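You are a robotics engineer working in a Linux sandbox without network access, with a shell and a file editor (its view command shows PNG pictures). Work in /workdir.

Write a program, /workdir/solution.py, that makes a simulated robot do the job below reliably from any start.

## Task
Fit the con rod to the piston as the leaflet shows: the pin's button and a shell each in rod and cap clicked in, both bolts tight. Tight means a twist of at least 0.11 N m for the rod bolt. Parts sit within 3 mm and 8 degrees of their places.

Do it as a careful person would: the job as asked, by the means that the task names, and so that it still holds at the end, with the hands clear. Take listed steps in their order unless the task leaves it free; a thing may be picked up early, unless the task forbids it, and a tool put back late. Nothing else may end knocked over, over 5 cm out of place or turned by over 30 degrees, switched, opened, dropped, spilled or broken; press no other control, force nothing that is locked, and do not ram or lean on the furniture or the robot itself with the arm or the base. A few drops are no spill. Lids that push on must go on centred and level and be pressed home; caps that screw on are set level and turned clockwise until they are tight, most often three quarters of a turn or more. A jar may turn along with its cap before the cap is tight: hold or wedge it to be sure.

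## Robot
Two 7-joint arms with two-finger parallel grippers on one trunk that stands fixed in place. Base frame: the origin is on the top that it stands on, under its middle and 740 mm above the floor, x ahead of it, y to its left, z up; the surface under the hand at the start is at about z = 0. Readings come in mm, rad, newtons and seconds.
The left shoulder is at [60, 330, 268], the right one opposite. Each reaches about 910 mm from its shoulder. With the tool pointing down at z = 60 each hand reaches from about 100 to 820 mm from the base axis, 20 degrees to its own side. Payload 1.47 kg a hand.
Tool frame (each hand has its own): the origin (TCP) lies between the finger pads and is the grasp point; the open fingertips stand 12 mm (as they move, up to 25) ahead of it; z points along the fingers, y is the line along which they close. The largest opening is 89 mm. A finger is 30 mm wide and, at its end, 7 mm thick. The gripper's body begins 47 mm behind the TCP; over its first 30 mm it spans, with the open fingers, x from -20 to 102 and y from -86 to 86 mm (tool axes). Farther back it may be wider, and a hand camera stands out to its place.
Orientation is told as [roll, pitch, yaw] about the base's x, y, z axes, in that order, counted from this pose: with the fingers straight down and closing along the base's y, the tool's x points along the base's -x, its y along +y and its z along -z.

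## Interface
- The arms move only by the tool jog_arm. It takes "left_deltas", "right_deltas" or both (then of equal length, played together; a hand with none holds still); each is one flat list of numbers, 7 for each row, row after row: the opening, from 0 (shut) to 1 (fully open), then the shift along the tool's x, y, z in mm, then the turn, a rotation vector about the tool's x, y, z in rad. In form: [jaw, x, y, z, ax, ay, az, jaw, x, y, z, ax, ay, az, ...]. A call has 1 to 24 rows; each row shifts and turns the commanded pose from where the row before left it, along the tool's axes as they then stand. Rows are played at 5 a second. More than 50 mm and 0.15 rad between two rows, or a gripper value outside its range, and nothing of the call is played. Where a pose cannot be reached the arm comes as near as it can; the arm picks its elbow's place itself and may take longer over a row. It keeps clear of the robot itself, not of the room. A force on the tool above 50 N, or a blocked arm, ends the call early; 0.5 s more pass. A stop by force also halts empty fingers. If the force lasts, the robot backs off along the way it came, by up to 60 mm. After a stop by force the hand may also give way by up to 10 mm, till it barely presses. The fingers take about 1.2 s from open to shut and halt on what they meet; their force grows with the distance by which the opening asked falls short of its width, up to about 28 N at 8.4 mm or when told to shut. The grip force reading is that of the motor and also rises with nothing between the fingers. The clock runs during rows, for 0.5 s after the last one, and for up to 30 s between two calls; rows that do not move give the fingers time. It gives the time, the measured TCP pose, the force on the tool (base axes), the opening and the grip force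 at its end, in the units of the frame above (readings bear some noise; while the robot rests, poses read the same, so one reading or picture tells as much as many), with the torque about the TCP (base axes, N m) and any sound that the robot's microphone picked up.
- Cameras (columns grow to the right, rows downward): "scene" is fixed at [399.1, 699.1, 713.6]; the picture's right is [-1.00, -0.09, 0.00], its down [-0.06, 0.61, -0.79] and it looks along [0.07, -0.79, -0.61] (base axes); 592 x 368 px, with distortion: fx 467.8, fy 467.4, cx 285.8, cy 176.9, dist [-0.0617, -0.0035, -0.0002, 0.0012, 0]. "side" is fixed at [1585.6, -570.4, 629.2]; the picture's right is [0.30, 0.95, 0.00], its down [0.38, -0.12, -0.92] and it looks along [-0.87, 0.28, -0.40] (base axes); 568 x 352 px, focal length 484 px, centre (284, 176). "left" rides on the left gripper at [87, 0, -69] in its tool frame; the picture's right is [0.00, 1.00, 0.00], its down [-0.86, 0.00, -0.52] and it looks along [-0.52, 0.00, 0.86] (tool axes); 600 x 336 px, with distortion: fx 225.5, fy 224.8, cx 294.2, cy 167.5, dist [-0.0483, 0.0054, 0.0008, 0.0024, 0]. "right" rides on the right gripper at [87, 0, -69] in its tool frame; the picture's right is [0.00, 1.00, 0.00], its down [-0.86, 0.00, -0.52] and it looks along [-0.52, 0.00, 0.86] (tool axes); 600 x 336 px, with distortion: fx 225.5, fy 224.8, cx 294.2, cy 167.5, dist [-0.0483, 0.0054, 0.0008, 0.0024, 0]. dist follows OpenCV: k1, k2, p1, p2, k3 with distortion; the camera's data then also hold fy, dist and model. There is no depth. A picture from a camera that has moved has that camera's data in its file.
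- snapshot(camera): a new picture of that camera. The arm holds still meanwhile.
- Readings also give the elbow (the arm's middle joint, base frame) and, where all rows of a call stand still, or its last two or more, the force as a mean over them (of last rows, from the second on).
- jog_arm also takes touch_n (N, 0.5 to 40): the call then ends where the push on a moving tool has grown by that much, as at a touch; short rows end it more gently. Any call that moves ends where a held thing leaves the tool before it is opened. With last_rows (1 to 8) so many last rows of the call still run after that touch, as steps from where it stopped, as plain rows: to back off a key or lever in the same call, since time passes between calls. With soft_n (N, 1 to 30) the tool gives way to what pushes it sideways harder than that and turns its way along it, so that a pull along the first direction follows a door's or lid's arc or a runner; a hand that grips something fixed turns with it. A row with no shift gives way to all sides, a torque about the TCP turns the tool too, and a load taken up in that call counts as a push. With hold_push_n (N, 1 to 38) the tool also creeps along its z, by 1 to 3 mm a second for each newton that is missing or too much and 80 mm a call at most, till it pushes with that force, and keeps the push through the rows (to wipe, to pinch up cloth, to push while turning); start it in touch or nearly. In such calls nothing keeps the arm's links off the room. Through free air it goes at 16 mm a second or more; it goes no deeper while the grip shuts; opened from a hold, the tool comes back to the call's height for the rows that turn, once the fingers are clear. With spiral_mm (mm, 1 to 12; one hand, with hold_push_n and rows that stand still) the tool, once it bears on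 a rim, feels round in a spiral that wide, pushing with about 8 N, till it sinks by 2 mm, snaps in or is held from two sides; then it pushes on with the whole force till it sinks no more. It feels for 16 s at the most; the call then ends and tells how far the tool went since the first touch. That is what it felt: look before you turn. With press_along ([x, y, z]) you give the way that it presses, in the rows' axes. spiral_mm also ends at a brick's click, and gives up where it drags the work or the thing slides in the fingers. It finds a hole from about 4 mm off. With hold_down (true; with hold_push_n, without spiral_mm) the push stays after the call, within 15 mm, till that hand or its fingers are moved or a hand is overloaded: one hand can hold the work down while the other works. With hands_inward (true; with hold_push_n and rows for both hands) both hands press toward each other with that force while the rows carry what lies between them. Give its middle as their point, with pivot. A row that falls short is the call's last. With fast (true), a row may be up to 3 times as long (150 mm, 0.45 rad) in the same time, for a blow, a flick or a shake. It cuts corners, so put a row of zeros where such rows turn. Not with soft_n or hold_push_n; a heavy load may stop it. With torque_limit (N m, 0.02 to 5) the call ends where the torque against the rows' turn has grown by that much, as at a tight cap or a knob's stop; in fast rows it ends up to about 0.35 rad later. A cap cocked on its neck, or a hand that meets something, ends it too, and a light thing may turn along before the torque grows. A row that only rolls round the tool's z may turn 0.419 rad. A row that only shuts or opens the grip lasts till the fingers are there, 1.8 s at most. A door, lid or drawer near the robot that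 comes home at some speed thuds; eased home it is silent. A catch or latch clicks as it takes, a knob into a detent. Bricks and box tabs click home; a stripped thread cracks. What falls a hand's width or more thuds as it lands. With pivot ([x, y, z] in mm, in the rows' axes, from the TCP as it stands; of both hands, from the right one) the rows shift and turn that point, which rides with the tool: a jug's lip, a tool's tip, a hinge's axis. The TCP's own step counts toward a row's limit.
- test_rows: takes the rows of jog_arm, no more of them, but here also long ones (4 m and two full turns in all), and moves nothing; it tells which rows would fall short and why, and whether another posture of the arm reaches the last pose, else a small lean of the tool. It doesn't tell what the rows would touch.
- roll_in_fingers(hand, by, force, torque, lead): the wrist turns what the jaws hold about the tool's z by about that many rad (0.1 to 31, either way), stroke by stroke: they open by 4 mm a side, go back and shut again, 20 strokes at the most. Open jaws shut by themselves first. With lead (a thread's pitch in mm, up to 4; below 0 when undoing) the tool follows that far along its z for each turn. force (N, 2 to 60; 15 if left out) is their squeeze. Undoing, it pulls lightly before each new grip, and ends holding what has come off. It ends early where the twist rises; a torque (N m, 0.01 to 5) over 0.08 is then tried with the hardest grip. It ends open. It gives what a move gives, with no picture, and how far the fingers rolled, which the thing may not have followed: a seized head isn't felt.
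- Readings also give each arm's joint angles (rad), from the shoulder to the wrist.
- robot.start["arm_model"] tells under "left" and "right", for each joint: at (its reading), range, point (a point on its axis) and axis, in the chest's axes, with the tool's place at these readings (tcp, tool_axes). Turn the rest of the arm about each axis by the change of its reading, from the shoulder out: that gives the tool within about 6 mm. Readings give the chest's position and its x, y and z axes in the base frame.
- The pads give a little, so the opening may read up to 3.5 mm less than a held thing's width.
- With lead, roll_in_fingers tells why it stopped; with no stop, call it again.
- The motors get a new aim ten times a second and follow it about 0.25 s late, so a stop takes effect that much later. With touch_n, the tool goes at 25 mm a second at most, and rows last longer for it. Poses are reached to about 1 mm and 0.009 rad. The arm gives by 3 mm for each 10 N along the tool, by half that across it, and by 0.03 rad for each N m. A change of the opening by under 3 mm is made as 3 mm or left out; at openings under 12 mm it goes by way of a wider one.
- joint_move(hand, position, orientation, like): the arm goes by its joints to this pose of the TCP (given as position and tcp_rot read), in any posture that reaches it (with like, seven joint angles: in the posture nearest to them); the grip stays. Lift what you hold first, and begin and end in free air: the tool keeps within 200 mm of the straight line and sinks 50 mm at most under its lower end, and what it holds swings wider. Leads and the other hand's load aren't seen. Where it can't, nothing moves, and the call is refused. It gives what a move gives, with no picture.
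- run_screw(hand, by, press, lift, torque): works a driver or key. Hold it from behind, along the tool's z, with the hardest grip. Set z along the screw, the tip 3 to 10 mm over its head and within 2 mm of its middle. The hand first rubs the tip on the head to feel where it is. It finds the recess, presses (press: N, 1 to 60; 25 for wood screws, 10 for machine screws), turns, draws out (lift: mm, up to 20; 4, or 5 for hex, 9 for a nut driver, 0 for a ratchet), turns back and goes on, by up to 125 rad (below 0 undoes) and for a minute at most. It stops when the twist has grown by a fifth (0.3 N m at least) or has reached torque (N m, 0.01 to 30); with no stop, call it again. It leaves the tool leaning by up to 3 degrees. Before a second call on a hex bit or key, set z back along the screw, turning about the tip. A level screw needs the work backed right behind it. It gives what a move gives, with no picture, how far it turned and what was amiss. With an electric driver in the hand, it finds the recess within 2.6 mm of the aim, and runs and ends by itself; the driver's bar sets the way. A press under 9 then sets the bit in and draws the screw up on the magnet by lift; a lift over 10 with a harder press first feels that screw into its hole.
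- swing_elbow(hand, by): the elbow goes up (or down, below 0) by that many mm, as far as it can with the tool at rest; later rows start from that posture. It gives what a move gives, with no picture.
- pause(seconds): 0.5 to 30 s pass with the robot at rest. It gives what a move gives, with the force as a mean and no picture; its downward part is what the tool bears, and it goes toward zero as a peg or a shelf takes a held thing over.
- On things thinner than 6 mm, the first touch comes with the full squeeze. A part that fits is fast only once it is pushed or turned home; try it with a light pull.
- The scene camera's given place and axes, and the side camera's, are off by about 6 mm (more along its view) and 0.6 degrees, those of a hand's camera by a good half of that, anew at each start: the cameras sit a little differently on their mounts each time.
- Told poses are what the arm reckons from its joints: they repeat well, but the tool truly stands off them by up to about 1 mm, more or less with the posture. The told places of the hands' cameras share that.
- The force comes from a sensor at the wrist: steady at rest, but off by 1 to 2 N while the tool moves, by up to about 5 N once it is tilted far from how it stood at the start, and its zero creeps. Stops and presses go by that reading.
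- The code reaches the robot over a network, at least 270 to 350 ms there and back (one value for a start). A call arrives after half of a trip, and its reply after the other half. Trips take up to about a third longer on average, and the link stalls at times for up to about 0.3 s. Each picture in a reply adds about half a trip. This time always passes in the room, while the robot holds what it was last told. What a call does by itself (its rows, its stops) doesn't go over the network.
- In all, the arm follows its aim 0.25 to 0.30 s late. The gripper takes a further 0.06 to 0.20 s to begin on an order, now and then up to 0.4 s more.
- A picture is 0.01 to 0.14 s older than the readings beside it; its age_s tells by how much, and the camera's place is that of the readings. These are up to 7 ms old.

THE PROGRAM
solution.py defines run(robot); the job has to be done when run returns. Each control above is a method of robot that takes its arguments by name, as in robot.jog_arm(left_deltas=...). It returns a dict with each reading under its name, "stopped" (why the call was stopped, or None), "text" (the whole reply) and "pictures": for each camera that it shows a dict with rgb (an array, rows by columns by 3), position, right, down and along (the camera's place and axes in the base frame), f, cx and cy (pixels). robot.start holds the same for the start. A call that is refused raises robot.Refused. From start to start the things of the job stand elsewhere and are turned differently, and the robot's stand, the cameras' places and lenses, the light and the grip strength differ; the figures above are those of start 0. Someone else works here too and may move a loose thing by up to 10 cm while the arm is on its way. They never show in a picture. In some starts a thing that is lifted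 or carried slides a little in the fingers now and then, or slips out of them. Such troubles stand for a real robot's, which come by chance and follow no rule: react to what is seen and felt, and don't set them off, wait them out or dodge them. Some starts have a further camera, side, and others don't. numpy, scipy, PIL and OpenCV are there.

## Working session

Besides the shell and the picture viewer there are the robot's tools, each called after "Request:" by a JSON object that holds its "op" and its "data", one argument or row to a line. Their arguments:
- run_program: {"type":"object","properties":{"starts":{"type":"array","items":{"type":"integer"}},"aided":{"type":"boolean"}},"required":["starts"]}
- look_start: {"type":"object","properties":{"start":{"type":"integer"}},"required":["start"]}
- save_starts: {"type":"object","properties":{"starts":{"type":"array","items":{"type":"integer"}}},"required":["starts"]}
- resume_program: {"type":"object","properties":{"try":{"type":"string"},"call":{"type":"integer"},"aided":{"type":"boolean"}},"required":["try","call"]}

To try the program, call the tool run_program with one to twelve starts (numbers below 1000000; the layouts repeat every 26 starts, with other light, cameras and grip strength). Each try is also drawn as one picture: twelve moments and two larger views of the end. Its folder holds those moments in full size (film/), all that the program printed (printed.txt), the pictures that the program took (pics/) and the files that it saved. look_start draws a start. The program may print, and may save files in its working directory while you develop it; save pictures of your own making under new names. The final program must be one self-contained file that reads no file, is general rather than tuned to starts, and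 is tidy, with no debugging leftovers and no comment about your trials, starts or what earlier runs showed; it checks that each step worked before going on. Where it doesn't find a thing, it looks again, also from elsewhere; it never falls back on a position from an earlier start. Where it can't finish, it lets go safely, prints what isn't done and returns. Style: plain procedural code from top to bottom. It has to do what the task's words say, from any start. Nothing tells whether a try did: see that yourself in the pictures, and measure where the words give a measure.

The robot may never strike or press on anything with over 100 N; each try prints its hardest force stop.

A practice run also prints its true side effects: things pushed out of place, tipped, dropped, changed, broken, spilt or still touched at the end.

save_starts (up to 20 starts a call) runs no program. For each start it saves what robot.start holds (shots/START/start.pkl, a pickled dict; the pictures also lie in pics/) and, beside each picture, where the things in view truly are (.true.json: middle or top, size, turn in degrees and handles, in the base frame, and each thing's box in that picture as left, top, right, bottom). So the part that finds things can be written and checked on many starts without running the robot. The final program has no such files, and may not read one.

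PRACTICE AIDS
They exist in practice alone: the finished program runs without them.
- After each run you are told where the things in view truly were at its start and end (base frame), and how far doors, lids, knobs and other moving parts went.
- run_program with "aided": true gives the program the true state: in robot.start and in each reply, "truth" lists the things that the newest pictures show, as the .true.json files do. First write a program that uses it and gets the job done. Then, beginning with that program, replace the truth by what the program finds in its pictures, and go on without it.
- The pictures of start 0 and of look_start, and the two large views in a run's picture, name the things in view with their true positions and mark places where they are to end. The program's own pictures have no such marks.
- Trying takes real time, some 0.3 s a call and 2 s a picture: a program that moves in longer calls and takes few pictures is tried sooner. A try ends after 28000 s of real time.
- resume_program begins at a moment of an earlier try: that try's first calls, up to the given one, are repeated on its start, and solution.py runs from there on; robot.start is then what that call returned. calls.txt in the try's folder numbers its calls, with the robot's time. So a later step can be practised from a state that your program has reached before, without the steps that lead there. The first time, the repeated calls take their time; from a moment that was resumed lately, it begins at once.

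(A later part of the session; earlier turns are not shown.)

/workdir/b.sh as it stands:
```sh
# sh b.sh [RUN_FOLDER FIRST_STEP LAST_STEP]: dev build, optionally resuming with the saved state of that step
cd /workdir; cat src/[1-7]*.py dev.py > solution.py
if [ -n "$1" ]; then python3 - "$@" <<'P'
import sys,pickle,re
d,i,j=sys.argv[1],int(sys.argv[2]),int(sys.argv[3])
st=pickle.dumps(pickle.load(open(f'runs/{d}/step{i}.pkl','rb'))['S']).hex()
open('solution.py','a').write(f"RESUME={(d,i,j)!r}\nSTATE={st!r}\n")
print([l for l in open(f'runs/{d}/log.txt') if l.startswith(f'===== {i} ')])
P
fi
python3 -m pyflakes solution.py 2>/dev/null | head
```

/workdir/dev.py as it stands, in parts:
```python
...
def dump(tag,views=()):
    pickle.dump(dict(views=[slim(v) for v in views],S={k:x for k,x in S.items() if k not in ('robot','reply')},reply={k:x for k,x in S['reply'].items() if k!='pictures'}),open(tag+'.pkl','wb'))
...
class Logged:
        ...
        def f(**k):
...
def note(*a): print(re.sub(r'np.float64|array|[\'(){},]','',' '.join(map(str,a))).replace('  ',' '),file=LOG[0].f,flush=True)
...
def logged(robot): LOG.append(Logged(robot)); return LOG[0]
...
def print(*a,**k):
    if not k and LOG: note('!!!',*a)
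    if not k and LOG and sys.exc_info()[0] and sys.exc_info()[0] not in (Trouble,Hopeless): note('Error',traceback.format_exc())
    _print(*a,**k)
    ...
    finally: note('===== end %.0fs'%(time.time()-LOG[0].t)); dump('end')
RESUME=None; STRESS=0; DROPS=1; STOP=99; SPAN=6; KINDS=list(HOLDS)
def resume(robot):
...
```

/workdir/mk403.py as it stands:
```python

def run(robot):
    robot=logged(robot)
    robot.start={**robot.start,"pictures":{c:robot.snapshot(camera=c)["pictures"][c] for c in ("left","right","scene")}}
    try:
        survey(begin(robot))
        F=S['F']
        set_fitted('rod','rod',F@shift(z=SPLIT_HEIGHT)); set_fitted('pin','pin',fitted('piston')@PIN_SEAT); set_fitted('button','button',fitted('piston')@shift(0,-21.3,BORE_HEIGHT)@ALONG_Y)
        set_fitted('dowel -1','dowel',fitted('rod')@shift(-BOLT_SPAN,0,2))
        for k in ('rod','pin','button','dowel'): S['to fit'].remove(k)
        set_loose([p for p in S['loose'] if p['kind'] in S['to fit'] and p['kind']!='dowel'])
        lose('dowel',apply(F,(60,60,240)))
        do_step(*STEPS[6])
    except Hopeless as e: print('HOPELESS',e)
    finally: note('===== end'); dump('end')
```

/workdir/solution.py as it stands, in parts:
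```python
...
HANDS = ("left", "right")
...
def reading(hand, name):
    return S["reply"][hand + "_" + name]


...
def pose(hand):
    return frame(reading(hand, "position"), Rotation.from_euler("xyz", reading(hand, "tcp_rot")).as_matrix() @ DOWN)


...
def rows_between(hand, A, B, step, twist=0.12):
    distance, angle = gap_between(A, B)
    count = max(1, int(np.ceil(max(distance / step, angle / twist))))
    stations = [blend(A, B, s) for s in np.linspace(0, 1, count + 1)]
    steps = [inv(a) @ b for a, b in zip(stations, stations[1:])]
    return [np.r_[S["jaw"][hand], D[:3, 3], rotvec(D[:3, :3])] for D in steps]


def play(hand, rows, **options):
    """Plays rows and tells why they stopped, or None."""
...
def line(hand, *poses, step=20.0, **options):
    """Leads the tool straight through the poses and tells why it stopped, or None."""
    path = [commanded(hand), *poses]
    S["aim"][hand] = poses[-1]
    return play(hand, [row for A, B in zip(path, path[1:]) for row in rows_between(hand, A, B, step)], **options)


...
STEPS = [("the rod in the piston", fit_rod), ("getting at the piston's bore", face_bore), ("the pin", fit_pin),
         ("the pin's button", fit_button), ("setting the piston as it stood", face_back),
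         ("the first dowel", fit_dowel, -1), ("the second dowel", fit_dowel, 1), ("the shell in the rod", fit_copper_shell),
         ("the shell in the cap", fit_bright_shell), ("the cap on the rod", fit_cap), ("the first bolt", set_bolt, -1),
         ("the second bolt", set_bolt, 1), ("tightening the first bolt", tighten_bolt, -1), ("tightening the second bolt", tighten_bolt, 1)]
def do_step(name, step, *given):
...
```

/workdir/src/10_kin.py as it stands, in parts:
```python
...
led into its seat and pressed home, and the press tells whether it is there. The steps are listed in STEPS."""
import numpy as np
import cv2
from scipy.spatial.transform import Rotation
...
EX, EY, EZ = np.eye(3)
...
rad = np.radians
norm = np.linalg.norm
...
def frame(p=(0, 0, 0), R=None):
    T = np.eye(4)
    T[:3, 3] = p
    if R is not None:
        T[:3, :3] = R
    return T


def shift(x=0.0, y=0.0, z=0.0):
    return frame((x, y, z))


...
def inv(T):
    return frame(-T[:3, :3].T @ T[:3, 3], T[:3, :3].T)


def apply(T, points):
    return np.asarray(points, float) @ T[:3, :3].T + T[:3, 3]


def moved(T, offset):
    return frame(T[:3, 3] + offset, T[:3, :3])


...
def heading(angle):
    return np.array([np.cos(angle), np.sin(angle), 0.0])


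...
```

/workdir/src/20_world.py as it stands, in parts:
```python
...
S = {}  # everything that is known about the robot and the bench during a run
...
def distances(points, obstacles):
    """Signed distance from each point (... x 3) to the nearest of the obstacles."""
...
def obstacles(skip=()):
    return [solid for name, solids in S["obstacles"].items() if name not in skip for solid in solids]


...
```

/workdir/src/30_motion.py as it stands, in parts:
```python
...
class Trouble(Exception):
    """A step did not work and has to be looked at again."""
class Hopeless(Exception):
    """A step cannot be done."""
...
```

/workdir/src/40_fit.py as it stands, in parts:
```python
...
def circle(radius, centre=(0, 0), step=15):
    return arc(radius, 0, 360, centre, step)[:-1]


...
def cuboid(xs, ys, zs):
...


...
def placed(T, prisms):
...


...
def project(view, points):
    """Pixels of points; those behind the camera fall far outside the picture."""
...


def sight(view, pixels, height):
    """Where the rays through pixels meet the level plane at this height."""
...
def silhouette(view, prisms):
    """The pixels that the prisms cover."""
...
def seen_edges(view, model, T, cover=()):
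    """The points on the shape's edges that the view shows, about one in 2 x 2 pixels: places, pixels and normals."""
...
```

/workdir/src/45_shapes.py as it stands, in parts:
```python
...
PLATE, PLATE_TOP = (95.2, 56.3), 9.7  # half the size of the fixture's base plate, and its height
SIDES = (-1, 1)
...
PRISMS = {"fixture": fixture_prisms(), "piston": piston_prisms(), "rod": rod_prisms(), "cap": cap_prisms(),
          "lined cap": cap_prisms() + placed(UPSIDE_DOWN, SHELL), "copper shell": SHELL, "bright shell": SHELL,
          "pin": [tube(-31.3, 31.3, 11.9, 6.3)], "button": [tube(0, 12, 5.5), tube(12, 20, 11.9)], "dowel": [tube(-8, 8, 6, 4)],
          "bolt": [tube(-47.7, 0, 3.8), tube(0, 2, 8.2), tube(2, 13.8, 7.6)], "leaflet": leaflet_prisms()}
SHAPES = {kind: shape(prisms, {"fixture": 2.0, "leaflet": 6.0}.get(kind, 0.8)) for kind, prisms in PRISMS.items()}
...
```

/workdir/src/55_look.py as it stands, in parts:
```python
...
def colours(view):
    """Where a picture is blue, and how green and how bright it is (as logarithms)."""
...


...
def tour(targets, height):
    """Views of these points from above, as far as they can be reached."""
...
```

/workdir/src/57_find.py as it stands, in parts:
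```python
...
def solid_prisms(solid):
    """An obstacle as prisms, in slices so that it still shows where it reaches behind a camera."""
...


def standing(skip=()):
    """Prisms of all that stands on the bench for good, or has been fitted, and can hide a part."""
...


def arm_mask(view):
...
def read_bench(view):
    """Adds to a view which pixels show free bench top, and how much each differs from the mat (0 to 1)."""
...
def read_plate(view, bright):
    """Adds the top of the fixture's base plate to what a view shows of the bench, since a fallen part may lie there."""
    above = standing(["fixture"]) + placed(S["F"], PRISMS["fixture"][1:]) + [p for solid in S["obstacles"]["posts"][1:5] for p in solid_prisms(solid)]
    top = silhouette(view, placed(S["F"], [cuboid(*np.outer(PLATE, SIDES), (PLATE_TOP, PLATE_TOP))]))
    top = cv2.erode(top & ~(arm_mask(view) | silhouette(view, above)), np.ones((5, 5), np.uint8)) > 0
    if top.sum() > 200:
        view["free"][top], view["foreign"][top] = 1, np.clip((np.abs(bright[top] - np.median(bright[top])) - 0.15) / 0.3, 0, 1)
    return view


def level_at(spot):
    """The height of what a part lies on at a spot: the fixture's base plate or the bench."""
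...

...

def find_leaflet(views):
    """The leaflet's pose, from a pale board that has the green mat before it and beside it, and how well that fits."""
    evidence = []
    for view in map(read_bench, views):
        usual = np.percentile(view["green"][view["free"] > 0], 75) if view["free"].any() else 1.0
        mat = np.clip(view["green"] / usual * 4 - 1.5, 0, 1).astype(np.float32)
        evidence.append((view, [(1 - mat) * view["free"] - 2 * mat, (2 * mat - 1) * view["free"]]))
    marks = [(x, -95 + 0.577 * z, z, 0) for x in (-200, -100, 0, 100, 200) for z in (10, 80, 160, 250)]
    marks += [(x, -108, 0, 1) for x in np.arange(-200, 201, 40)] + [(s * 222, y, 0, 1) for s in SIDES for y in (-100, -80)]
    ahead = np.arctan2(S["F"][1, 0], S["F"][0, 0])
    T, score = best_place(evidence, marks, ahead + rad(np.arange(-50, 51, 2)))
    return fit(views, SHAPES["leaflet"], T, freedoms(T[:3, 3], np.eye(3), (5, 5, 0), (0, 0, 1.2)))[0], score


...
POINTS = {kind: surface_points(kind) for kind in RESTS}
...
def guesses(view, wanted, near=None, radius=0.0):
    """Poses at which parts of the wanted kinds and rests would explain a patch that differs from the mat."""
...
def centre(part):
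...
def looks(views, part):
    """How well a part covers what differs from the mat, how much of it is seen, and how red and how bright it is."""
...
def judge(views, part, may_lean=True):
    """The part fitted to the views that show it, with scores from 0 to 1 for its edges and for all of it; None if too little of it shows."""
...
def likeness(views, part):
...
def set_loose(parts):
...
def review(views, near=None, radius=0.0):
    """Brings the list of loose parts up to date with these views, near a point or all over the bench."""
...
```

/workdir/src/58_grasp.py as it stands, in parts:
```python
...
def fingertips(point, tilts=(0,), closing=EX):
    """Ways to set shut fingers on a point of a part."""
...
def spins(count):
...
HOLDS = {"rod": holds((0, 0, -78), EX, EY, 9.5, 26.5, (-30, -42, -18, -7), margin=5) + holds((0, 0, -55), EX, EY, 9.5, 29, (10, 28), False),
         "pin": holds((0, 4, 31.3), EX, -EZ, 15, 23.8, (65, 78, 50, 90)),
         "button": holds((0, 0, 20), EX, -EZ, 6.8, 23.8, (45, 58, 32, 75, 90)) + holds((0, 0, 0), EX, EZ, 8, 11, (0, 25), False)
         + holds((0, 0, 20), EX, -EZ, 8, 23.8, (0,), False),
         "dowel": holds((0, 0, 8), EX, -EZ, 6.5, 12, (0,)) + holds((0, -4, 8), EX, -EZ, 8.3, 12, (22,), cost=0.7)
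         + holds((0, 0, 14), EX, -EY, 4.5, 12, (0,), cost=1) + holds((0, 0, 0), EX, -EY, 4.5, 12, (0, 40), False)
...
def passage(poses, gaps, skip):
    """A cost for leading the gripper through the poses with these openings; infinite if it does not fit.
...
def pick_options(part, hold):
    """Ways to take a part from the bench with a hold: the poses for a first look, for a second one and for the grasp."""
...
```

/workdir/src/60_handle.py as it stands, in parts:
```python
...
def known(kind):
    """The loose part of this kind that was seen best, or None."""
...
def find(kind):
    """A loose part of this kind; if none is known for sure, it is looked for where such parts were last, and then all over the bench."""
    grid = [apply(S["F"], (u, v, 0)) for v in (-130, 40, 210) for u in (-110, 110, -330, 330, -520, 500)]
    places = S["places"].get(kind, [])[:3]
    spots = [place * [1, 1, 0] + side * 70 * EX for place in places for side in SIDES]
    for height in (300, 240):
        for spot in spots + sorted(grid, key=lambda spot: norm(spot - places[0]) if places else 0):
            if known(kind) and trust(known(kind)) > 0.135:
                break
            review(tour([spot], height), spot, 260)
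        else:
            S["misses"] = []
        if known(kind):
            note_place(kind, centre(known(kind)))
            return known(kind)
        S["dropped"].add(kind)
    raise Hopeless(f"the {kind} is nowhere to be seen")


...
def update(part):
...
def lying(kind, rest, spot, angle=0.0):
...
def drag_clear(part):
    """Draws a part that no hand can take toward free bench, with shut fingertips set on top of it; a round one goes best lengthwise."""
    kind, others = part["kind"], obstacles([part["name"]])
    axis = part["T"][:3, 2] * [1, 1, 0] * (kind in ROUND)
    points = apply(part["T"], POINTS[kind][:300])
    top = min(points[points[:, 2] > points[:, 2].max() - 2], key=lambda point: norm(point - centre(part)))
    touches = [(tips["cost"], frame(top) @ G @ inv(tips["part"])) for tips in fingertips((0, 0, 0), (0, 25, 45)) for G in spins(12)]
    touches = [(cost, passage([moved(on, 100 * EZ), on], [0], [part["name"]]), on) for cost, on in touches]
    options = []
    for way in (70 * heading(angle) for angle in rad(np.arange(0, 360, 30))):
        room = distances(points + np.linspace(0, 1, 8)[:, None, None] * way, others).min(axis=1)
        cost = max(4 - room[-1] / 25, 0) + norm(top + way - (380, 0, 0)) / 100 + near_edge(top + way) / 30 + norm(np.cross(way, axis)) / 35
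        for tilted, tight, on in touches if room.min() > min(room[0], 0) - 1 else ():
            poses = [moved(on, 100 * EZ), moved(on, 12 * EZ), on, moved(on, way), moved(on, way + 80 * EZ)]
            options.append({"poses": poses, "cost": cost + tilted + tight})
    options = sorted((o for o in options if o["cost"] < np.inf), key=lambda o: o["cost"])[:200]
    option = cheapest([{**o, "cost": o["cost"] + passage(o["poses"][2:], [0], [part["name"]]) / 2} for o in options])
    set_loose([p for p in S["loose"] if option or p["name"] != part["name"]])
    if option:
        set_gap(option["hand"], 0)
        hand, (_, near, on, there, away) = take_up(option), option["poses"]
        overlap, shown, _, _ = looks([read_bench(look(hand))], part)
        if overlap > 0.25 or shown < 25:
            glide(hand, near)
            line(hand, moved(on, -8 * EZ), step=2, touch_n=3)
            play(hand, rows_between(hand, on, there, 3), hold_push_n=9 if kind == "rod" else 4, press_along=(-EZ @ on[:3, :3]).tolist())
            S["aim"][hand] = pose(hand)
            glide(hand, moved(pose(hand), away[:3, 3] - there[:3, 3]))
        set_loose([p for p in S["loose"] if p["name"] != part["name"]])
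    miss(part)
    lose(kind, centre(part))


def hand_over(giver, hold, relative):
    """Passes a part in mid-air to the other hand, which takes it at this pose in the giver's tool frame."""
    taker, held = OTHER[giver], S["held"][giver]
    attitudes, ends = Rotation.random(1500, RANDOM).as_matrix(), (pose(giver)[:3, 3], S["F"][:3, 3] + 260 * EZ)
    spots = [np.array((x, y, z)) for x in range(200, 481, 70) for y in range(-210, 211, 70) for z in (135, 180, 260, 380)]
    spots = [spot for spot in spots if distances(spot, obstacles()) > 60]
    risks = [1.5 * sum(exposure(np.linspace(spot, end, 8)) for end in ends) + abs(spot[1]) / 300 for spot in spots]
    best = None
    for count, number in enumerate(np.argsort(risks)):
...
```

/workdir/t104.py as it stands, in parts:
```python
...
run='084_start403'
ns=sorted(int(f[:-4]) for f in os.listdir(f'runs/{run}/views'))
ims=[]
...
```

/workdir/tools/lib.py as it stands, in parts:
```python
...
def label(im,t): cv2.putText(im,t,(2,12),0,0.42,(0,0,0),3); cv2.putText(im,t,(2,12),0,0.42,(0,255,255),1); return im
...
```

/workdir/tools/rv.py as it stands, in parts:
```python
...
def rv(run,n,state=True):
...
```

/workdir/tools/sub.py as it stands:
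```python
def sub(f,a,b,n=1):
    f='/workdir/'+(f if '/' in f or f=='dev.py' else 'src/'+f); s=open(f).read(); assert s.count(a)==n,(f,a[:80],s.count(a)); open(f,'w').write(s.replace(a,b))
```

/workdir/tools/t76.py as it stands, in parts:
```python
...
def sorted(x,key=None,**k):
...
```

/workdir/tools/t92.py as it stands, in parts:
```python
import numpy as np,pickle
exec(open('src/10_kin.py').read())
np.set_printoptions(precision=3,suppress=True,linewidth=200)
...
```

View /workdir/v/a.png

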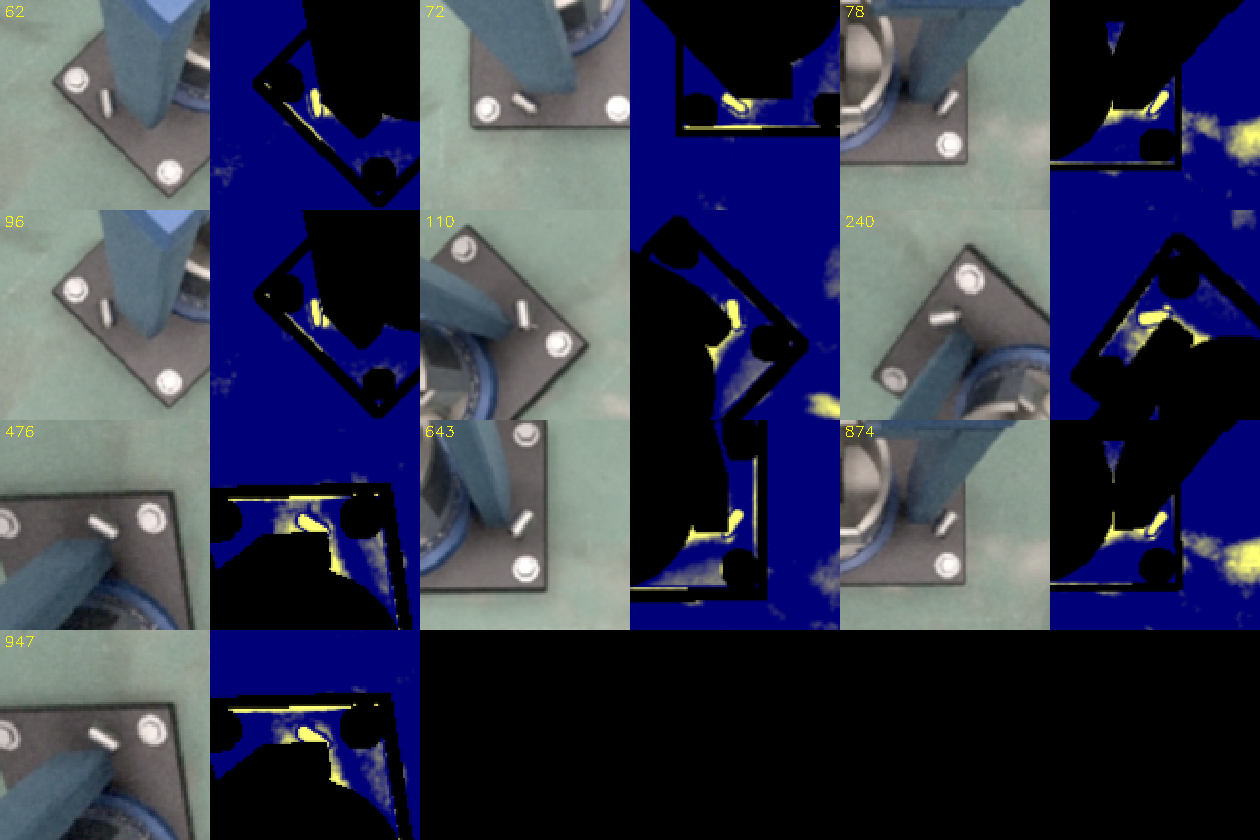

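```bash
cd /workdir && python3 - <<'P'
exec(open('tools/sub.py').read())
sub('57_find.py','''        view["free"][top], view["foreign"][top] = 1, np.clip((np.abs(bright[top] - np.median(bright[top])) - 0.15) / 0.3, 0, 1)
''','''        view["free"][top], view["foreign"][top] = 1, np.interp(bright[top] - np.median(bright[top]), (-0.9, -0.5, 0.08, 0.25), (1, 0, 0, 1))
''')
P
cat > t105.py <<'P'
exec(open('/workdir/tools/rv.py').read())
np.set_printoptions(precision=1,suppress=True,linewidth=170)
run='084_start403'
for n in (62,72,78,96,110,240,476,643,874):
    v=rv(run,n); set_loose([p for p in S['loose'] if p['kind']!='dowel']); review([v],np.array([337.,-115,17]),260)
    p=known('dowel'); print(n,p and (p['rest'],round(p['score'],2),round(p['edges'],2),apply(inv(S['F']),centre(p)),p['T'][:3,2]@S['F'][:3,:3]))
v=rv(run,62); review([v],np.array([337.,-115,17]),260); part=known('dowel')
print([len(pick_options(part,h)) for h in HOLDS['dowel']])
kind, others = part["kind"], obstacles([part["name"]])
points = apply(part["T"], POINTS[kind][:300])
top = min(points[points[:, 2] > points[:, 2].max() - 2], key=lambda point: norm(point - centre(part)))
for tilt in (0,25,45,60):
  touches = [(tips["cost"], frame(top) @ G @ inv(tips["part"])) for tips in fingertips((0, 0, 0), (tilt,)) for G in spins(24)]
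  print(tilt,[(np.round(on[:3,2]@S['F'][:3,:3],1).tolist(),round(c,1)) for c,on in ((passage([moved(on, 100 * EZ), on], [0], [part["name"]]), on) for cost, on in touches) if c<9])
  print(' back',[(np.round(on[:3,2]@S['F'][:3,:3],1).tolist(),round(c,1)) for c,on in ((passage([on@shift(z=-100), on], [0], [part["name"]]), on) for cost, on in touches) if c<9])
for way in (70 * heading(angle) for angle in rad(np.arange(0, 360, 30))):
    print(way@S['F'][:3,:3],distances(points + np.linspace(0, 1, 8)[:, None, None] * way, others).min(axis=1))
P
python3 t105.py
```

```text
62 (1, np.float64(0.12), 0.48, array([ 75.3, -15.6,  15.6]), array([-0.5, -0.9,  0. ]))
72 (1, np.float64(0.11), 0.44, array([ 75.1, -15.7,  15.7]), array([-0.5, -0.9,  0. ]))
78 (1, np.float64(0.11), 0.41, array([ 78.1, -13.9,  15.7]), array([-0.7, -0.7,  0. ]))
96 (1, np.float64(0.11), 0.38, array([ 76.7, -15.7,  15.6]), array([-0.7, -0.7,  0. ]))
110 (1, np.float64(0.16), 0.42, array([-156.7,  118. ,    6.1]), array([-1. ,  0.2,  0. ]))
240 None
476 (1, np.float64(0.15), 0.43, array([ 66.1, -48.8,  15.6]), array([-1.,  0.,  0.]))
643 (1, np.float64(0.14), 0.41, array([ 66.2, -47.1,  15.6]), array([-0., -1.,  0.]))
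874 None
[0, 0, 0, 0, 0, 0, 0, 0, 0, 0, 0, 0, 0, 0, 0, 0, 0, 0, 0, 0, 0, 0]
0 []
 back []
25 []
 back []
45 []
 back []
60 []
 back []
[-49.6 -49.4   0. ] [-1.  -2.5 -0.7 -0.7 -0.7 -0.7 -0.7  0.4]
[-18.2 -67.6   0. ] [-1.  -0.7 -0.7 -0.7 -0.7 -0.7  7.8 17.2]
[ 18.  -67.6   0. ] [-1.  -0.7 -5.2 -6.1 -3.4 -0.7  7.8 17.3]
[ 49.4 -49.6   0. ] [-1.  -0.7 -0.7 -0.7  0.9  6.6 14.3 23.7]
[ 67.6 -18.2   0. ] [-1.  -0.7 -0.7  1.4  9.8 19.3 28.9 30.9]
[67.6 18.   0. ] [-1.  -0.7 -0.7  1.4  9.8 19.3 29.  38.6]
[49.6 49.4  0. ] [-1.  -0.7 -0.7 -0.7  1.   6.7 13.6 20.6]
[18.2 67.6  0. ] [-1.  -1.5 -0.7 -0.7 -0.7 -1.6 -4.3 -0.9]
[-18.   67.6   0. ] [-1.  -6.3 -7.2 -7.2 -2.1 -0.7 -0.7 -0.7]
[-49.4  49.6   0. ] [ -1.   -7.2  -7.2  -5.9  -9.2 -10.3 -10.3 -10.3]
[-67.6  18.2   0. ] [ -1.   -7.1  -7.   -8.9 -12.3 -16.3 -19.3 -20.8]
[-67.6 -18.    0. ] [ -1.   -6.1  -2.1  -4.1  -9.1 -10.3 -14.5 -16.3]
```

```bash
cd /workdir && cat > t106.py <<'P'
exec(open('/workdir/tools/rv.py').read())
run='084_start403'; ims=[]
P=np.array([337.,-115,17])
for n in (62,72,78,110,240,476,643,874):
    v=rv(run,n); set_loose([p for p in S['loose'] if p['kind']!='dowel']); read_bench(v)
    px=project(v,P); d=norm(P-v['camera'][:3,3]); h=int(45*225/d); o=np.round(px).astype(int)-h; k=300/(2*h)
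    cr=lambda a:cv2.resize(cv2.getRectSubPix(a.astype(np.uint8),(2*h,2*h),(float(o[0]+h-.5),float(o[1]+h-.5))),(300,300),interpolation=cv2.INTER_CUBIC)
    a=cr(255*(v['rgb'][...,::-1]/255)**.6); b=cr(np.dstack([v['free']*120,v['foreign']*255,v['foreign']*255]))
    for x,y in (seen_edges(v,SHAPES['fixture'],S['F'],v['gripper'])[1]-o+.5)*k: cv2.circle(a,(int(x),int(y)),1,(255,0,255),-1)
    for g in guesses(v,[('dowel',0),('dowel',1)],P,60):
        j=judge([v],g)
        if j and level_at(centre(j)):
            print(n,g['rest'],apply(inv(S['F']),centre(j)).round(1),'ov %.2f like %.2f edges %.2f score %.2f'%(g['overlap'],likeness([v],g),j['edges'],j['score']),np.round(looks([v],j),2))
            if g['rest']==1:
              for x,y in (seen_edges(v,SHAPES['dowel'],j['T'])[1]-o+.5)*k: cv2.circle(a,(int(x),int(y)),1,(0,0,255),-1)
    cv2.putText(a,str(n),(4,16),0,0.5,(0,255,255),1); ims.append(np.hstack([a,b]))
cv2.imwrite('v/a.png',np.vstack([np.hstack(ims[i:i+2]) for i in range(0,len(ims),2)]))
print(S['F'][:3,3],apply(inv(S['F']),P))
P
python3 t106.py
```

```text
62 0 [ 75.7 -17.8  17.7] ov 0.59 like 0.16 edges 0.37 score 0.05 [ 0.48 61.   -0.03  0.15]
62 1 [ 75.3 -15.6  15.6] ov 0.60 like 0.31 edges 0.48 score 0.12 [ 0.55 84.   -0.03  0.18]
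62 0 [67.6 46.6 17.7] ov 0.33 like 0.17 edges 0.24 score 0.03 [ 0.27 61.    0.   -0.2 ]
62 1 [67.8 44.7 15.7] ov 0.38 like 0.21 edges 0.38 score 0.08 [  0.38 110.     0.    -0.21]
62 1 [67.3 45.3 15.7] ov 0.37 like 0.20 edges 0.20 score 0.04 [  0.38 112.     0.    -0.21]
72 0 [67.  46.8 17.7] ov 0.47 like 0.21 edges 0.15 score 0.03 [ 0.39 79.    0.01 -0.21]
72 1 [67.8 44.6 15.7] ov 0.53 like 0.30 edges 0.33 score 0.09 [  0.5  121.     0.01  -0.21]
72 0 [ 75.8 -17.   17.7] ov 0.56 like 0.13 edges 0.40 score 0.05 [ 0.53 60.   -0.03  0.22]
72 1 [ 75.  -15.7  15.7] ov 0.58 like 0.32 edges 0.45 score 0.11 [ 0.53 85.   -0.03  0.19]
78 0 [ 79.9 -14.3  17.7] ov 0.57 like 0.13 edges 0.35 score 0.04 [ 0.55 66.   -0.03  0.27]
78 1 [ 78.9 -13.2  15.7] ov 0.57 like 0.31 edges 0.34 score 0.10 [ 0.64 75.   -0.03  0.23]
110 0 [ 79.5 -17.1  17.7] ov 0.50 like 0.14 edges 0.32 score 0.04 [  0.51 100.    -0.03   0.25]
110 1 [ 78.6 -16.   15.6] ov 0.59 like 0.31 edges 0.30 score 0.09 [  0.6  115.    -0.02   0.19]
110 0 [ 68.7 -48.2  17.7] ov 0.52 like 0.29 edges 0.23 score 0.07 [ 0.53 89.    0.01 -0.41]
110 1 [ 64.7 -49.1  15.6] ov 0.57 like 0.31 edges 0.34 score 0.10 [  0.56 124.     0.01  -0.41]
240 0 [ 67.9 -47.8  17.7] ov 0.38 like 0.25 edges 0.24 score 0.06 [ 0.38 93.    0.   -0.44]
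240 1 [ 65.4 -49.   15.7] ov 0.38 like 0.22 edges 0.44 score 0.09 [  0.38 113.     0.    -0.44]
240 0 [ 80.3 -15.   17.7] ov 0.57 like 0.15 edges 0.26 score 0.04 [  0.58 110.    -0.03   0.24]
240 1 [ 79.4 -12.2  15.8] ov 0.60 like 0.31 edges 0.24 score 0.06 [  0.53 113.    -0.03   0.27]
476 0 [ 80.  -13.4  17.7] ov 0.51 like 0.12 edges 0.24 score 0.03 [  0.53 100.    -0.03   0.29]
476 1 [ 77.3 -14.7  15.7] ov 0.59 like 0.30 edges 0.16 score 0.05 [ 0.69 94.   -0.03  0.26]
476 0 [ 69.6 -50.1  17.6] ov 0.56 like 0.35 edges 0.18 score 0.06 [ 0.55 94.    0.01 -0.45]
476 1 [ 66.1 -48.8  15.6] ov 0.62 like 0.36 edges 0.43 score 0.15 [  0.62 127.     0.    -0.45]
643 0 [ 77.7 -15.5  17.7] ov 0.47 like 0.15 edges 0.35 score 0.05 [ 0.51 83.   -0.03  0.22]
643 1 [ 75.5 -15.6  15.6] ov 0.54 like 0.31 edges 0.19 score 0.05 [ 0.6  89.   -0.03  0.16]
643 0 [ 66.8 -48.1  17.6] ov 0.56 like 0.30 edges 0.20 score 0.06 [ 0.48 92.    0.01 -0.41]
643 1 [ 66.5 -46.8  15.6] ov 0.64 like 0.37 edges 0.37 score 0.13 [  0.64 135.     0.01  -0.41]
874 0 [ 78.9 -15.1  17.7] ov 0.61 like 0.11 edges 0.36 score 0.04 [ 0.5  59.   -0.03  0.29]
874 1 [ 76.8 -14.2  15.6] ov 0.59 like 0.32 edges 0.38 score 0.09 [ 0.58 70.   -0.03  0.26]
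[ 381.06 -183.66    0.  ] [ 79.68 -17.48  17.  ]
```

View /workdir/v/a.png

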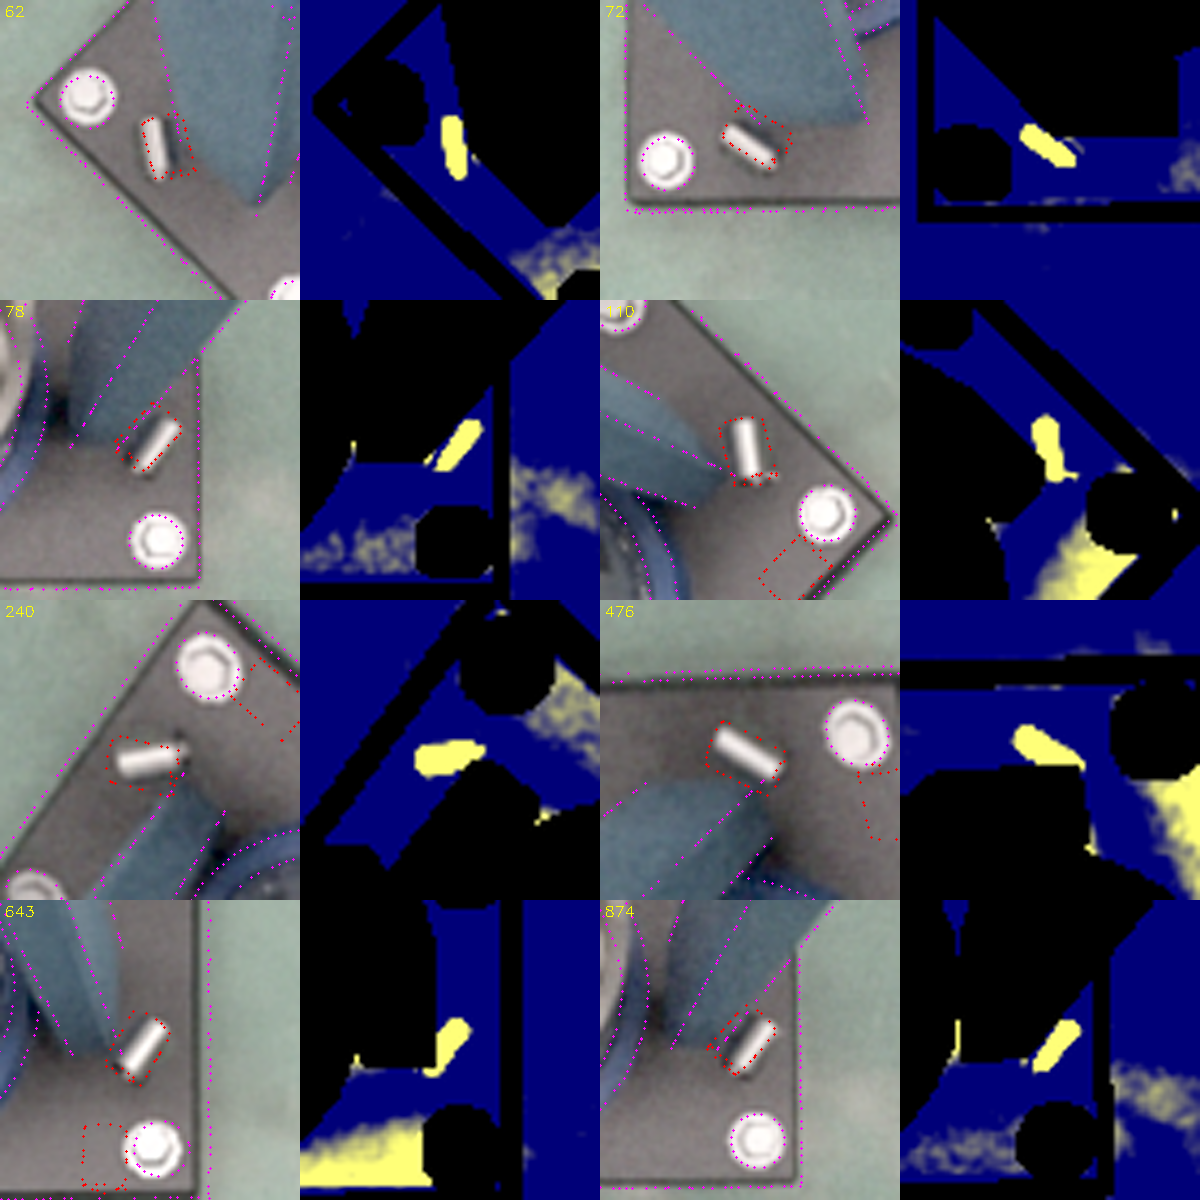

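```bash
cd /workdir && cp src_bak_082/57_find.py src_bak_082/58_grasp.py src/ && python3 - <<'P'
exec(open('tools/sub.py').read())
sub('57_find.py','''def find_leaflet(views):''','''def patches_on_plate(view):
    """The pale patches that a view shows on the fixture's dark base plate, each as points at the height of a fallen part's top."""
    screws = [p for solid in S["obstacles"]["posts"][1:5] for p in solid_prisms(solid)]
    covered = arm_mask(view) | silhouette(view, standing(["fixture"]) + placed(S["F"], PRISMS["fixture"][1:]) + screws)
    top = silhouette(view, placed(S["F"], [cuboid(*np.outer(PLATE, SIDES), (PLATE_TOP, PLATE_TOP))]))
    free, bright = cv2.erode(top & ~covered, np.ones((7, 7), np.uint8)) > 0, colours(view)[2]
    labels, count = ndimage.label(free & (bright > np.median(bright[free]) + 0.5) if free.any() else free)
    patches = [np.argwhere(labels == number + 1)[:, ::-1] for number in range(count)]
    return [sight(view, pixels, PLATE_TOP + 12) for pixels in patches if len(pixels) > 15]


def find_leaflet(views):''')
sub('60_handle.py','''            review(tour([spot], height), spot, 260)
        else:
            S["misses"] = []
''','''            review(tour([spot], height), spot, 260)
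        else:
            S["misses"] = []
            if kind in ("dowel", "button") and clear_plate(kind):
                raise Trouble(f"the {kind} lay on the fixture's plate")
''')
sub('60_handle.py','''def hand_over(giver''','''def clear_plate(kind):
    """Draws a small part off the fixture's base plate if two views show a pale patch at one place there, and tells whether they do."""
    views = tour([apply(S["F"], (u, v, 0)) for u in (-130, 130) for v in (-90, 0, 90)], 240)
    pairs = [(a, b) for first, second in combinations(map(patches_on_plate, views), 2) for a in first for b in second]
    agreeing = [np.r_[a, b] for a, b in pairs if norm(a.mean(axis=0) - b.mean(axis=0)) < 6]
    if agreeing:
        points = max(agreeing, key=len)
        along = np.linalg.svd(points - points.mean(axis=0))[2][0]
        part = lying(kind, 1, points.mean(axis=0), np.arctan2(along[0], -along[1]))
        drag_clear({**part, "T": moved(part["T"], PLATE_TOP * EZ)})
    return bool(agreeing)


def hand_over(giver''')
sub('60_handle.py','''    touches = [(tips["cost"], frame(top) @ G @ inv(tips["part"])) for tips in fingertips((0, 0, 0), (0, 25, 45)) for G in spins(12)]
''','''    touches = [(tips["cost"] + abs(aside) / 4, frame(top) @ G @ inv(tips["part"]) @ shift(y=aside))
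               for tips in fingertips((0, 0, 0), (0, 25, 45)) for G in spins(12) for aside in (0, 4, -4)]
''')
sub('10_kin.py','''import numpy as np
''','''from itertools import combinations

import numpy as np
''')
P
cat > t107.py <<'P'
exec(open('/workdir/tools/rv.py').read())
np.set_printoptions(precision=1,suppress=True,linewidth=170)
for run in sys.argv[1:]:
  ns=sorted(int(f[:-4]) for f in os.listdir(f'runs/{run}/views'))[:160]; tot=0; out=[]
  for n in ns:
    v=rv(run,n)
    if 'fixture' not in S['fitted'] or not 200<norm(v['camera'][:3,3]-S['F'][:3,3])<450 or S['held']: continue
    tot+=1
    for p in patches_on_plate(v): out.append((n,len(p),apply(inv(S['F']),p.mean(axis=0))[:2].round().astype(int).tolist()))
  print(run,tot,out,flush=True)
P
python3 t107.py 084_start403 & python3 t107.py 080_start395 080_start396 080_start397 & python3 t107.py 077_start380 077_start381 077_start382 077_start383 & python3 t107.py 077_start384 077_start385 077_start386 077_start387; wait
```

```text
077_start380 35 []
077_start384 36 [(130, 27, [-76, -31]), (479, 204, [-41, 75])]
080_start395 46 []
077_start385 36 []
084_start403 72 [(62, 45, [79, -17]), (72, 41, [79, -18]), (78, 39, [81, -16]), (96, 42, [79, -18]), (110, 40, [81, -17]), (216, 39, [82, -17]), (240, 47, [81, -17]), (460, 68, [79, -17]), (476, 45, [82, -16]), (594, 21, [77, -23]), (643, 32, [80, -16]), (660, 17, [79, -19]), (817, 16, [77, -23]), (874, 40, [80, -17]), (947, 39, [81, -15]), (970, 22, [77, -20]), (1066, 43, [78, -18]), (1144, 50, [81, -17]), (1146, 44, [82, -16]), (1166, 19, [77, -20])]
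077_start381 42 []
077_start386 35 [(593, 140, [108, 8])]
077_start382 40 []
080_start396 82 []
077_start383 33 []
077_start387 56 []
080_start397 41 []
```

```bash
cd /workdir && cat > t108.py <<'P'
exec(open('/workdir/tools/rv.py').read())
np.set_printoptions(precision=1,suppress=True,linewidth=170)
run='084_start403'
views=[rv(run,n) for n in (72,78,110,240,62)]
set_loose([p for p in S['loose'] if p['kind']!='dowel'])
tour=lambda *a:views
def take_up(o):
    print(o['hand'],o['cost'],[(apply(inv(S['F']),T[:3,3]),T[:3,2]@S['F'][:3,:3]) for T in o['poses']]); raise SystemExit
set_gap=lambda *a:0
t=time.time()
try: print(clear_plate('dowel'))
finally: print(time.time()-t)
P
python3 t108.py
python3 - <<'P'
s=open('/workdir/dev.py').read()
s=s.replace("s.n+=1\n            due=","s.n+=1\n            if s.n>MAXCALLS: raise Hopeless('call limit')\n            due=").replace("RESUME=None; STRESS=0;","MAXCALLS=1500; RESUME=None; STRESS=0;")
open('/workdir/dev.py','w').write(s)
P
grep -c MAXCALLS dev.py
```

```text
right 8.35031733799216 [(array([ 87. , -23.5, 146.3]), array([-0.2,  0.7, -0.7])), (array([ 87. , -23.5,  58.3]), array([-0.2,  0.7, -0.7])), (array([ 87. , -23.5,  46.3]), array([-0.2,  0.7, -0.7])), (array([154.6,  -5.5,  46.3]), array([-0.2,  0.7, -0.7])), (array([154.6,  -5.5, 126.3]), array([-0.2,  0.7, -0.7]))]
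0.7632758617401123
2
```

```bash
cd /workdir && sh b.sh; cat mk403.py >> solution.py; echo "MAXCALLS=420" >> solution.py
```

```text
(no output)
```

Request:
{"op": "resume_program", "data": {
  "try": "082_start403",
  "call": 1004,
  "aided": true
}}

```text
start 403: the program ran to its end; ended at 2689 s after 420 calls; force stops 0; side effects: none; picture: runs/085_start403/film.png
truly, at the start (base frame, mm): con rod middle [666.0, -241.0, 12.0], turned 31.0 degrees; gudgeon pin middle [312.0, 0.0, 26.0], turned 135.0 degrees; rod cap middle [377.0, -348.0, 17.0], turned -173.0 degrees; ring dowel middle [234.0, -258.0, 8.0], turned 28.0 degrees; pin button middle [312.0, -99.0, 9.0], turned -96.0 degrees; copper bearing shell middle [784.0, -334.0, 13.0], turned -167.0 degrees; bright bearing shell middle [452.0, -84.0, 13.0], turned -42.0 degrees; rod bolt middle [157.0, -139.0, 6.0], turned 91.0 degrees; rod bolt middle [279.0, 174.0, 6.0], turned 159.0 degrees; leaflet middle [323.0, -609.0, 133.0], turned 114.0 degrees; slipper piston middle [382.0, -184.0, 45.0], turned 135.0 degrees
truly, at the end (base frame, mm): con rod middle [382.0, -185.0, 115.0], turned -45.0 degrees; rod cap middle [375.0, -348.0, 17.0], turned -172.0 degrees; ring dowel middle [337.0, -115.0, 18.0], turned 99.0 degrees; ring dowel middle [406.0, -209.0, 196.0], turned -17.0 degrees; pin button middle [404.0, -161.0, 54.0], turned 135.0 degrees; copper bearing shell middle [784.0, -334.0, 13.0], turned -167.0 degrees; bright bearing shell middle [452.0, -84.0, 13.0], turned -42.0 degrees; rod bolt middle [157.0, -139.0, 6.0], turned 91.0 degrees; rod bolt middle [279.0, 174.0, 6.0], turned 159.0 degrees; leaflet middle [323.0, -609.0, 133.0], turned 114.0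 degrees
the second dowel: the dowel lay on the fixture's plate; trying again
the second dowel: the dowel lay on the fixture's plate; trying again
HOPELESS call limit
```

```bash
cd /workdir && cp v/clean_082.py solution.py; f=$(ls -d runs/*_start403 | tail -1)/log.txt; grep -nE '!!!|drag_clear|# identify|# take|# press|=====' $f | cut -c1-170 | head -40; grep -E '# review' $f | grep -o 'dow[01] [0-9]*' | tr '\n' ';'
```

```text
49:===== 6 the second dowel call 47 40s
216:  # drag_clear dowel [ 337. -115.  16.] 7s
217:!!! the second dowel: the dowel lay on the fixtures plate; trying again
421:  # drag_clear dowel [ 337. -115.  16.] 7s
422:!!! the second dowel: the dowel lay on the fixtures plate; trying again
475:!!! HOPELESS call limit
476:===== end
dow1 10;dow1 10;dow1 10;dow1 12;dow1 12;dow1 12;dow1 12;
```

```bash
cd /workdir && f=runs/085_start403/log.txt; sed -n '200,217p;408,422p' $f | cut -c1-170; cat > t109.py <<'P'
exec(open('/workdir/tools/rv.py').read())
run='085_start403'
import re
L=open(f'runs/{run}/log.txt').read().split('\n')
for end in (216,421):
    n=[int(x.split()[0]) for x in L[:end] if 'snapshot' in x][-1]
    v=rv(run,n); part=lying('dowel',1,np.array([337.,-115,0]),1.7); part['T']=moved(part['T'],9.7*EZ)
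    print(n,looks([read_bench(v)],part)); cv2.imwrite('v/a.png',cv2.resize(v['rgb'][...,::-1],None,fx=1.5,fy=1.5))
P
python3 t109.py
```

```text
178 joint r [245.8 -14.9 192.3] f [0.1 -0.4 -0.1] g 88.7  dq 0.01
179 joint r [252.8 9.5 233.1] f [-0.1 -0.3 0.1] g 88.7  dq 0.01
180 joint r [284.3 16.3 246.4] f [-0.1 -0.4 0.1] g 88.7  dq 0.02
181 joint r [332.8 10.0 229.9] f [0.0 -0.1 -0.1] g 88.7  dq 0.01
182 joint r [201.4 -66.9 154.3] f [0.0 -0.1 0.2] g 88.7  dq 0.06
183 joint r [199.3 -129.2 135.9] f [0.1 -0.1 -0.1] g 88.7  dq 0.06
184 snapshot right
185 jog_a r r: 2 [199.3 -129.2 135.8] f [0.2 0.0 0.0] g 0.0  
186 joint r [259.8 -107.2 155.4] f [0.3 -0.2 -0.1] g 0.0  dq 0.03
187 joint r [335.6 -105.2 146.5] f [-2.8 1.6 0.7] g 0.0  dq 0.02
188 snapshot right
189 jog_a r r: 5 [335.9 -104.6 58.7] f [-2.8 2.8 2.0] g 0.0  
190 jog_a r r: 11 touc: 3 [335.9 -105.0 57.7] f [-0.6 1.0 -0.9] g 0.0 stopped in row 2 right hand: touch 
191 jog_a r r: 24 hold: 4 pres: [0.71 0.0 0.71] [278.5 -71.4 27.7] f [3.1 -1.8 5.2] g 0.0  
192 jog_a r r: 4 [275.6 -71.5 105.7] f [0.4 -0.1 -0.5] g 0.0  
193 jog_a r r: 1 [279.8 -70.9 108.2] f [0.3 0.0 -0.6] g 0.0  
  # drag_clear dowel [ 337. -115.  16.] 7s
!!! the second dowel: the dowel lay on the fixtures plate; trying again
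362 joint r [261.3 -56.4 176.6] f [0.4 -0.5 -0.9] g 88.7  dq 0.01
363 joint r [262.5 -35.4 141.5] f [0.6 -0.4 -0.9] g 88.7  dq 0.01
364 joint r [198.6 -129.4 135.5] f [-0.1 -0.5 -0.8] g 88.7  dq 0.06
365 snapshot right
366 jog_a r r: 2 [199.1 -129.2 135.7] f [0.5 -0.6 -1.0] g 0.0  
367 joint r [259.6 -107.0 155.9] f [0.3 -0.6 -1.0] g 0.0  dq 0.01
368 joint r [335.9 -104.6 146.6] f [-2.6 0.7 -0.4] g 0.0  dq 0.03
369 snapshot right
370 jog_a r r: 5 [335.9 -104.7 59.1] f [-2.7 2.5 1.6] g 0.0  
371 jog_a r r: 11 touc: 3 [336.0 -104.6 57.7] f [-0.7 0.7 -2.1] g 0.0 stopped in row 2 right hand: touch 
372 jog_a r r: 24 hold: 4 pres: [0.71 0.0 0.71] [276.9 -70.2 27.8] f [2.2 -1.1 2.1] g 0.0  
373 jog_a r r: 4 [276.5 -71.4 105.8] f [0.6 -0.8 -1.7] g 0.0  
374 jog_a r r: 1 [276.7 -70.4 108.2] f [0.5 -0.6 -1.4] g 0.0  
  # drag_clear dowel [ 337. -115.  16.] 7s
!!! the second dowel: the dowel lay on the fixtures plate; trying again
188 (np.float64(0.0), np.float64(0.0), np.float64(-0.0), np.float64(0.0))
369 (np.float64(0.0), np.float64(0.0), np.float64(-0.0), np.float64(0.0))[ WARN:0@0.643] global loadsave.cpp:1063 imwrite_ Unsupported depth image for selected encoder is fallbacked to CV_8U.
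```

```bash
cd /workdir && python3 - <<'P'
exec(open('tools/sub.py').read())
sub('60_handle.py','''            line(hand, moved(on, -8 * EZ), step=2, touch_n=3)
            play(hand, rows_between(hand, on, there, 3), hold_push_n=9 if kind == "rod" else 4, press_along=(-EZ @ on[:3, :3]).tolist())
''','''            line(hand, moved(on, -8 * EZ), step=2, touch_n=5)
            rows = [np.zeros(7)] * 6 + rows_between(hand, on, there, 4)
            play(hand, rows, hold_push_n=9 if kind == "rod" else 4, press_along=(-EZ @ on[:3, :3]).tolist())
''')
P
cat > mk403b.py <<'P'

def run(robot):
    robot=logged(robot)
    S.update(pickle.loads(bytes.fromhex(STATE))); S.update(robot=robot,reply=robot.start); S['aim']={h:pose(h) for h in HANDS}; S['jaw']={h:reading(h,'finger_gap')/89 for h in HANDS}
    try:
        print(clear_plate('dowel'))
        do_step(*STEPS[6])
    except Hopeless as e: print('HOPELESS',e)
    finally: note('===== end'); dump('end')
MAXCALLS=230
P
sh b.sh 085_start403 6 7; cat mk403b.py >> solution.py
```

```text
['===== 6 the second dowel call 47 40s\n']
```

Request:
{"op": "resume_program", "data": {
  "try": "082_start403",
  "call": 1004,
  "aided": true
}}

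```text
start 403: the program ran to its end; ended at 2338 s after 230 calls; force stops 0; side effects: none; picture: runs/086_start403/film.png
truly, at the start (base frame, mm): con rod middle [666.0, -241.0, 12.0], turned 31.0 degrees; gudgeon pin middle [312.0, 0.0, 26.0], turned 135.0 degrees; rod cap middle [377.0, -348.0, 17.0], turned -173.0 degrees; ring dowel middle [234.0, -258.0, 8.0], turned 28.0 degrees; pin button middle [312.0, -99.0, 9.0], turned -96.0 degrees; copper bearing shell middle [784.0, -334.0, 13.0], turned -167.0 degrees; bright bearing shell middle [452.0, -84.0, 13.0], turned -42.0 degrees; rod bolt middle [157.0, -139.0, 6.0], turned 91.0 degrees; rod bolt middle [279.0, 174.0, 6.0], turned 159.0 degrees; leaflet middle [323.0, -609.0, 133.0], turned 114.0 degrees; slipper piston middle [382.0, -184.0, 45.0], turned 135.0 degrees
truly, at the end (base frame, mm): con rod middle [382.0, -185.0, 115.0], turned -45.0 degrees; rod cap middle [375.0, -348.0, 17.0], turned -172.0 degrees; ring dowel middle [337.0, -116.0, 18.0], turned 99.0 degrees; ring dowel middle [406.0, -209.0, 196.0], turned -17.0 degrees; pin button middle [404.0, -161.0, 54.0], turned 135.0 degrees; copper bearing shell middle [784.0, -334.0, 13.0], turned -167.0 degrees; bright bearing shell middle [452.0, -84.0, 13.0], turned -42.0 degrees; rod bolt middle [157.0, -139.0, 6.0], turned 91.0 degrees; rod bolt middle [279.0, 174.0, 6.0], turned 159.0 degrees; slipper piston middle [381.0, -184.0, 45.0], turned 135.0 degrees
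True
the second dowel: the dowel lay on the fixture's plate; trying again
HOPELESS call limit
```

```bash
cd /workdir && cp v/clean_082.py solution.py; f=$(ls -d runs/*_start403 | tail -1)/log.txt; grep -B8 -m1 drag_clear $f | cut -c1-170;  grep -nE '!!!|drag_clear|# identify|# take|# press|# put|=====' $f | cut -c1-170 | head -40; grep -E '# review' $f | grep -o 'dow[01] [0-9]*' | tr '\n' ';'
```

```text
26 jog_a r r: 2 [199.5 -129.4 136.1] f [0.7 0.1 -0.3] g 0.0  
27 joint r [260.5 -106.4 156.1] f [0.5 0.1 -0.6] g 0.0  dq 0.01
28 joint r [336.2 -104.4 146.4] f [-1.3 1.8 -0.1] g 0.0  dq 0.03
29 snapshot right
30 jog_a r r: 5 [335.9 -104.7 58.3] f [-1.2 1.6 0.2] g 0.0  
31 jog_a r r: 10 touc: 5 [336.1 -104.6 57.5] f [0.1 1.2 -1.2] g 0.0 stopped in row 2 right hand: touch 
32 jog_a r r: 24 hold: 4 pres: [0.71 0.0 0.71] [275.7 -69.8 27.8] f [0.5 0.0 -0.3] g 0.0  
33 jog_a r r: 4 [275.7 -70.6 108.3] f [0.7 0.1 -0.5] g 0.0  
  # drag_clear dowel [ 337. -115.  16.] 7s
34:  # drag_clear dowel [ 337. -115.  16.] 7s
35:!!! True
36:===== 6 the second dowel call 33 23s
247:  # drag_clear dowel [ 337. -115.  16.] 8s
248:!!! the second dowel: the dowel lay on the fixtures plate; trying again
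259:!!! HOPELESS call limit
260:===== end
dow1 12;dow1 12;dow1 12;dow1 12;dow0 10;dow0 10;dow0 10;dow0 10;dow0 10;dow0 10;
```

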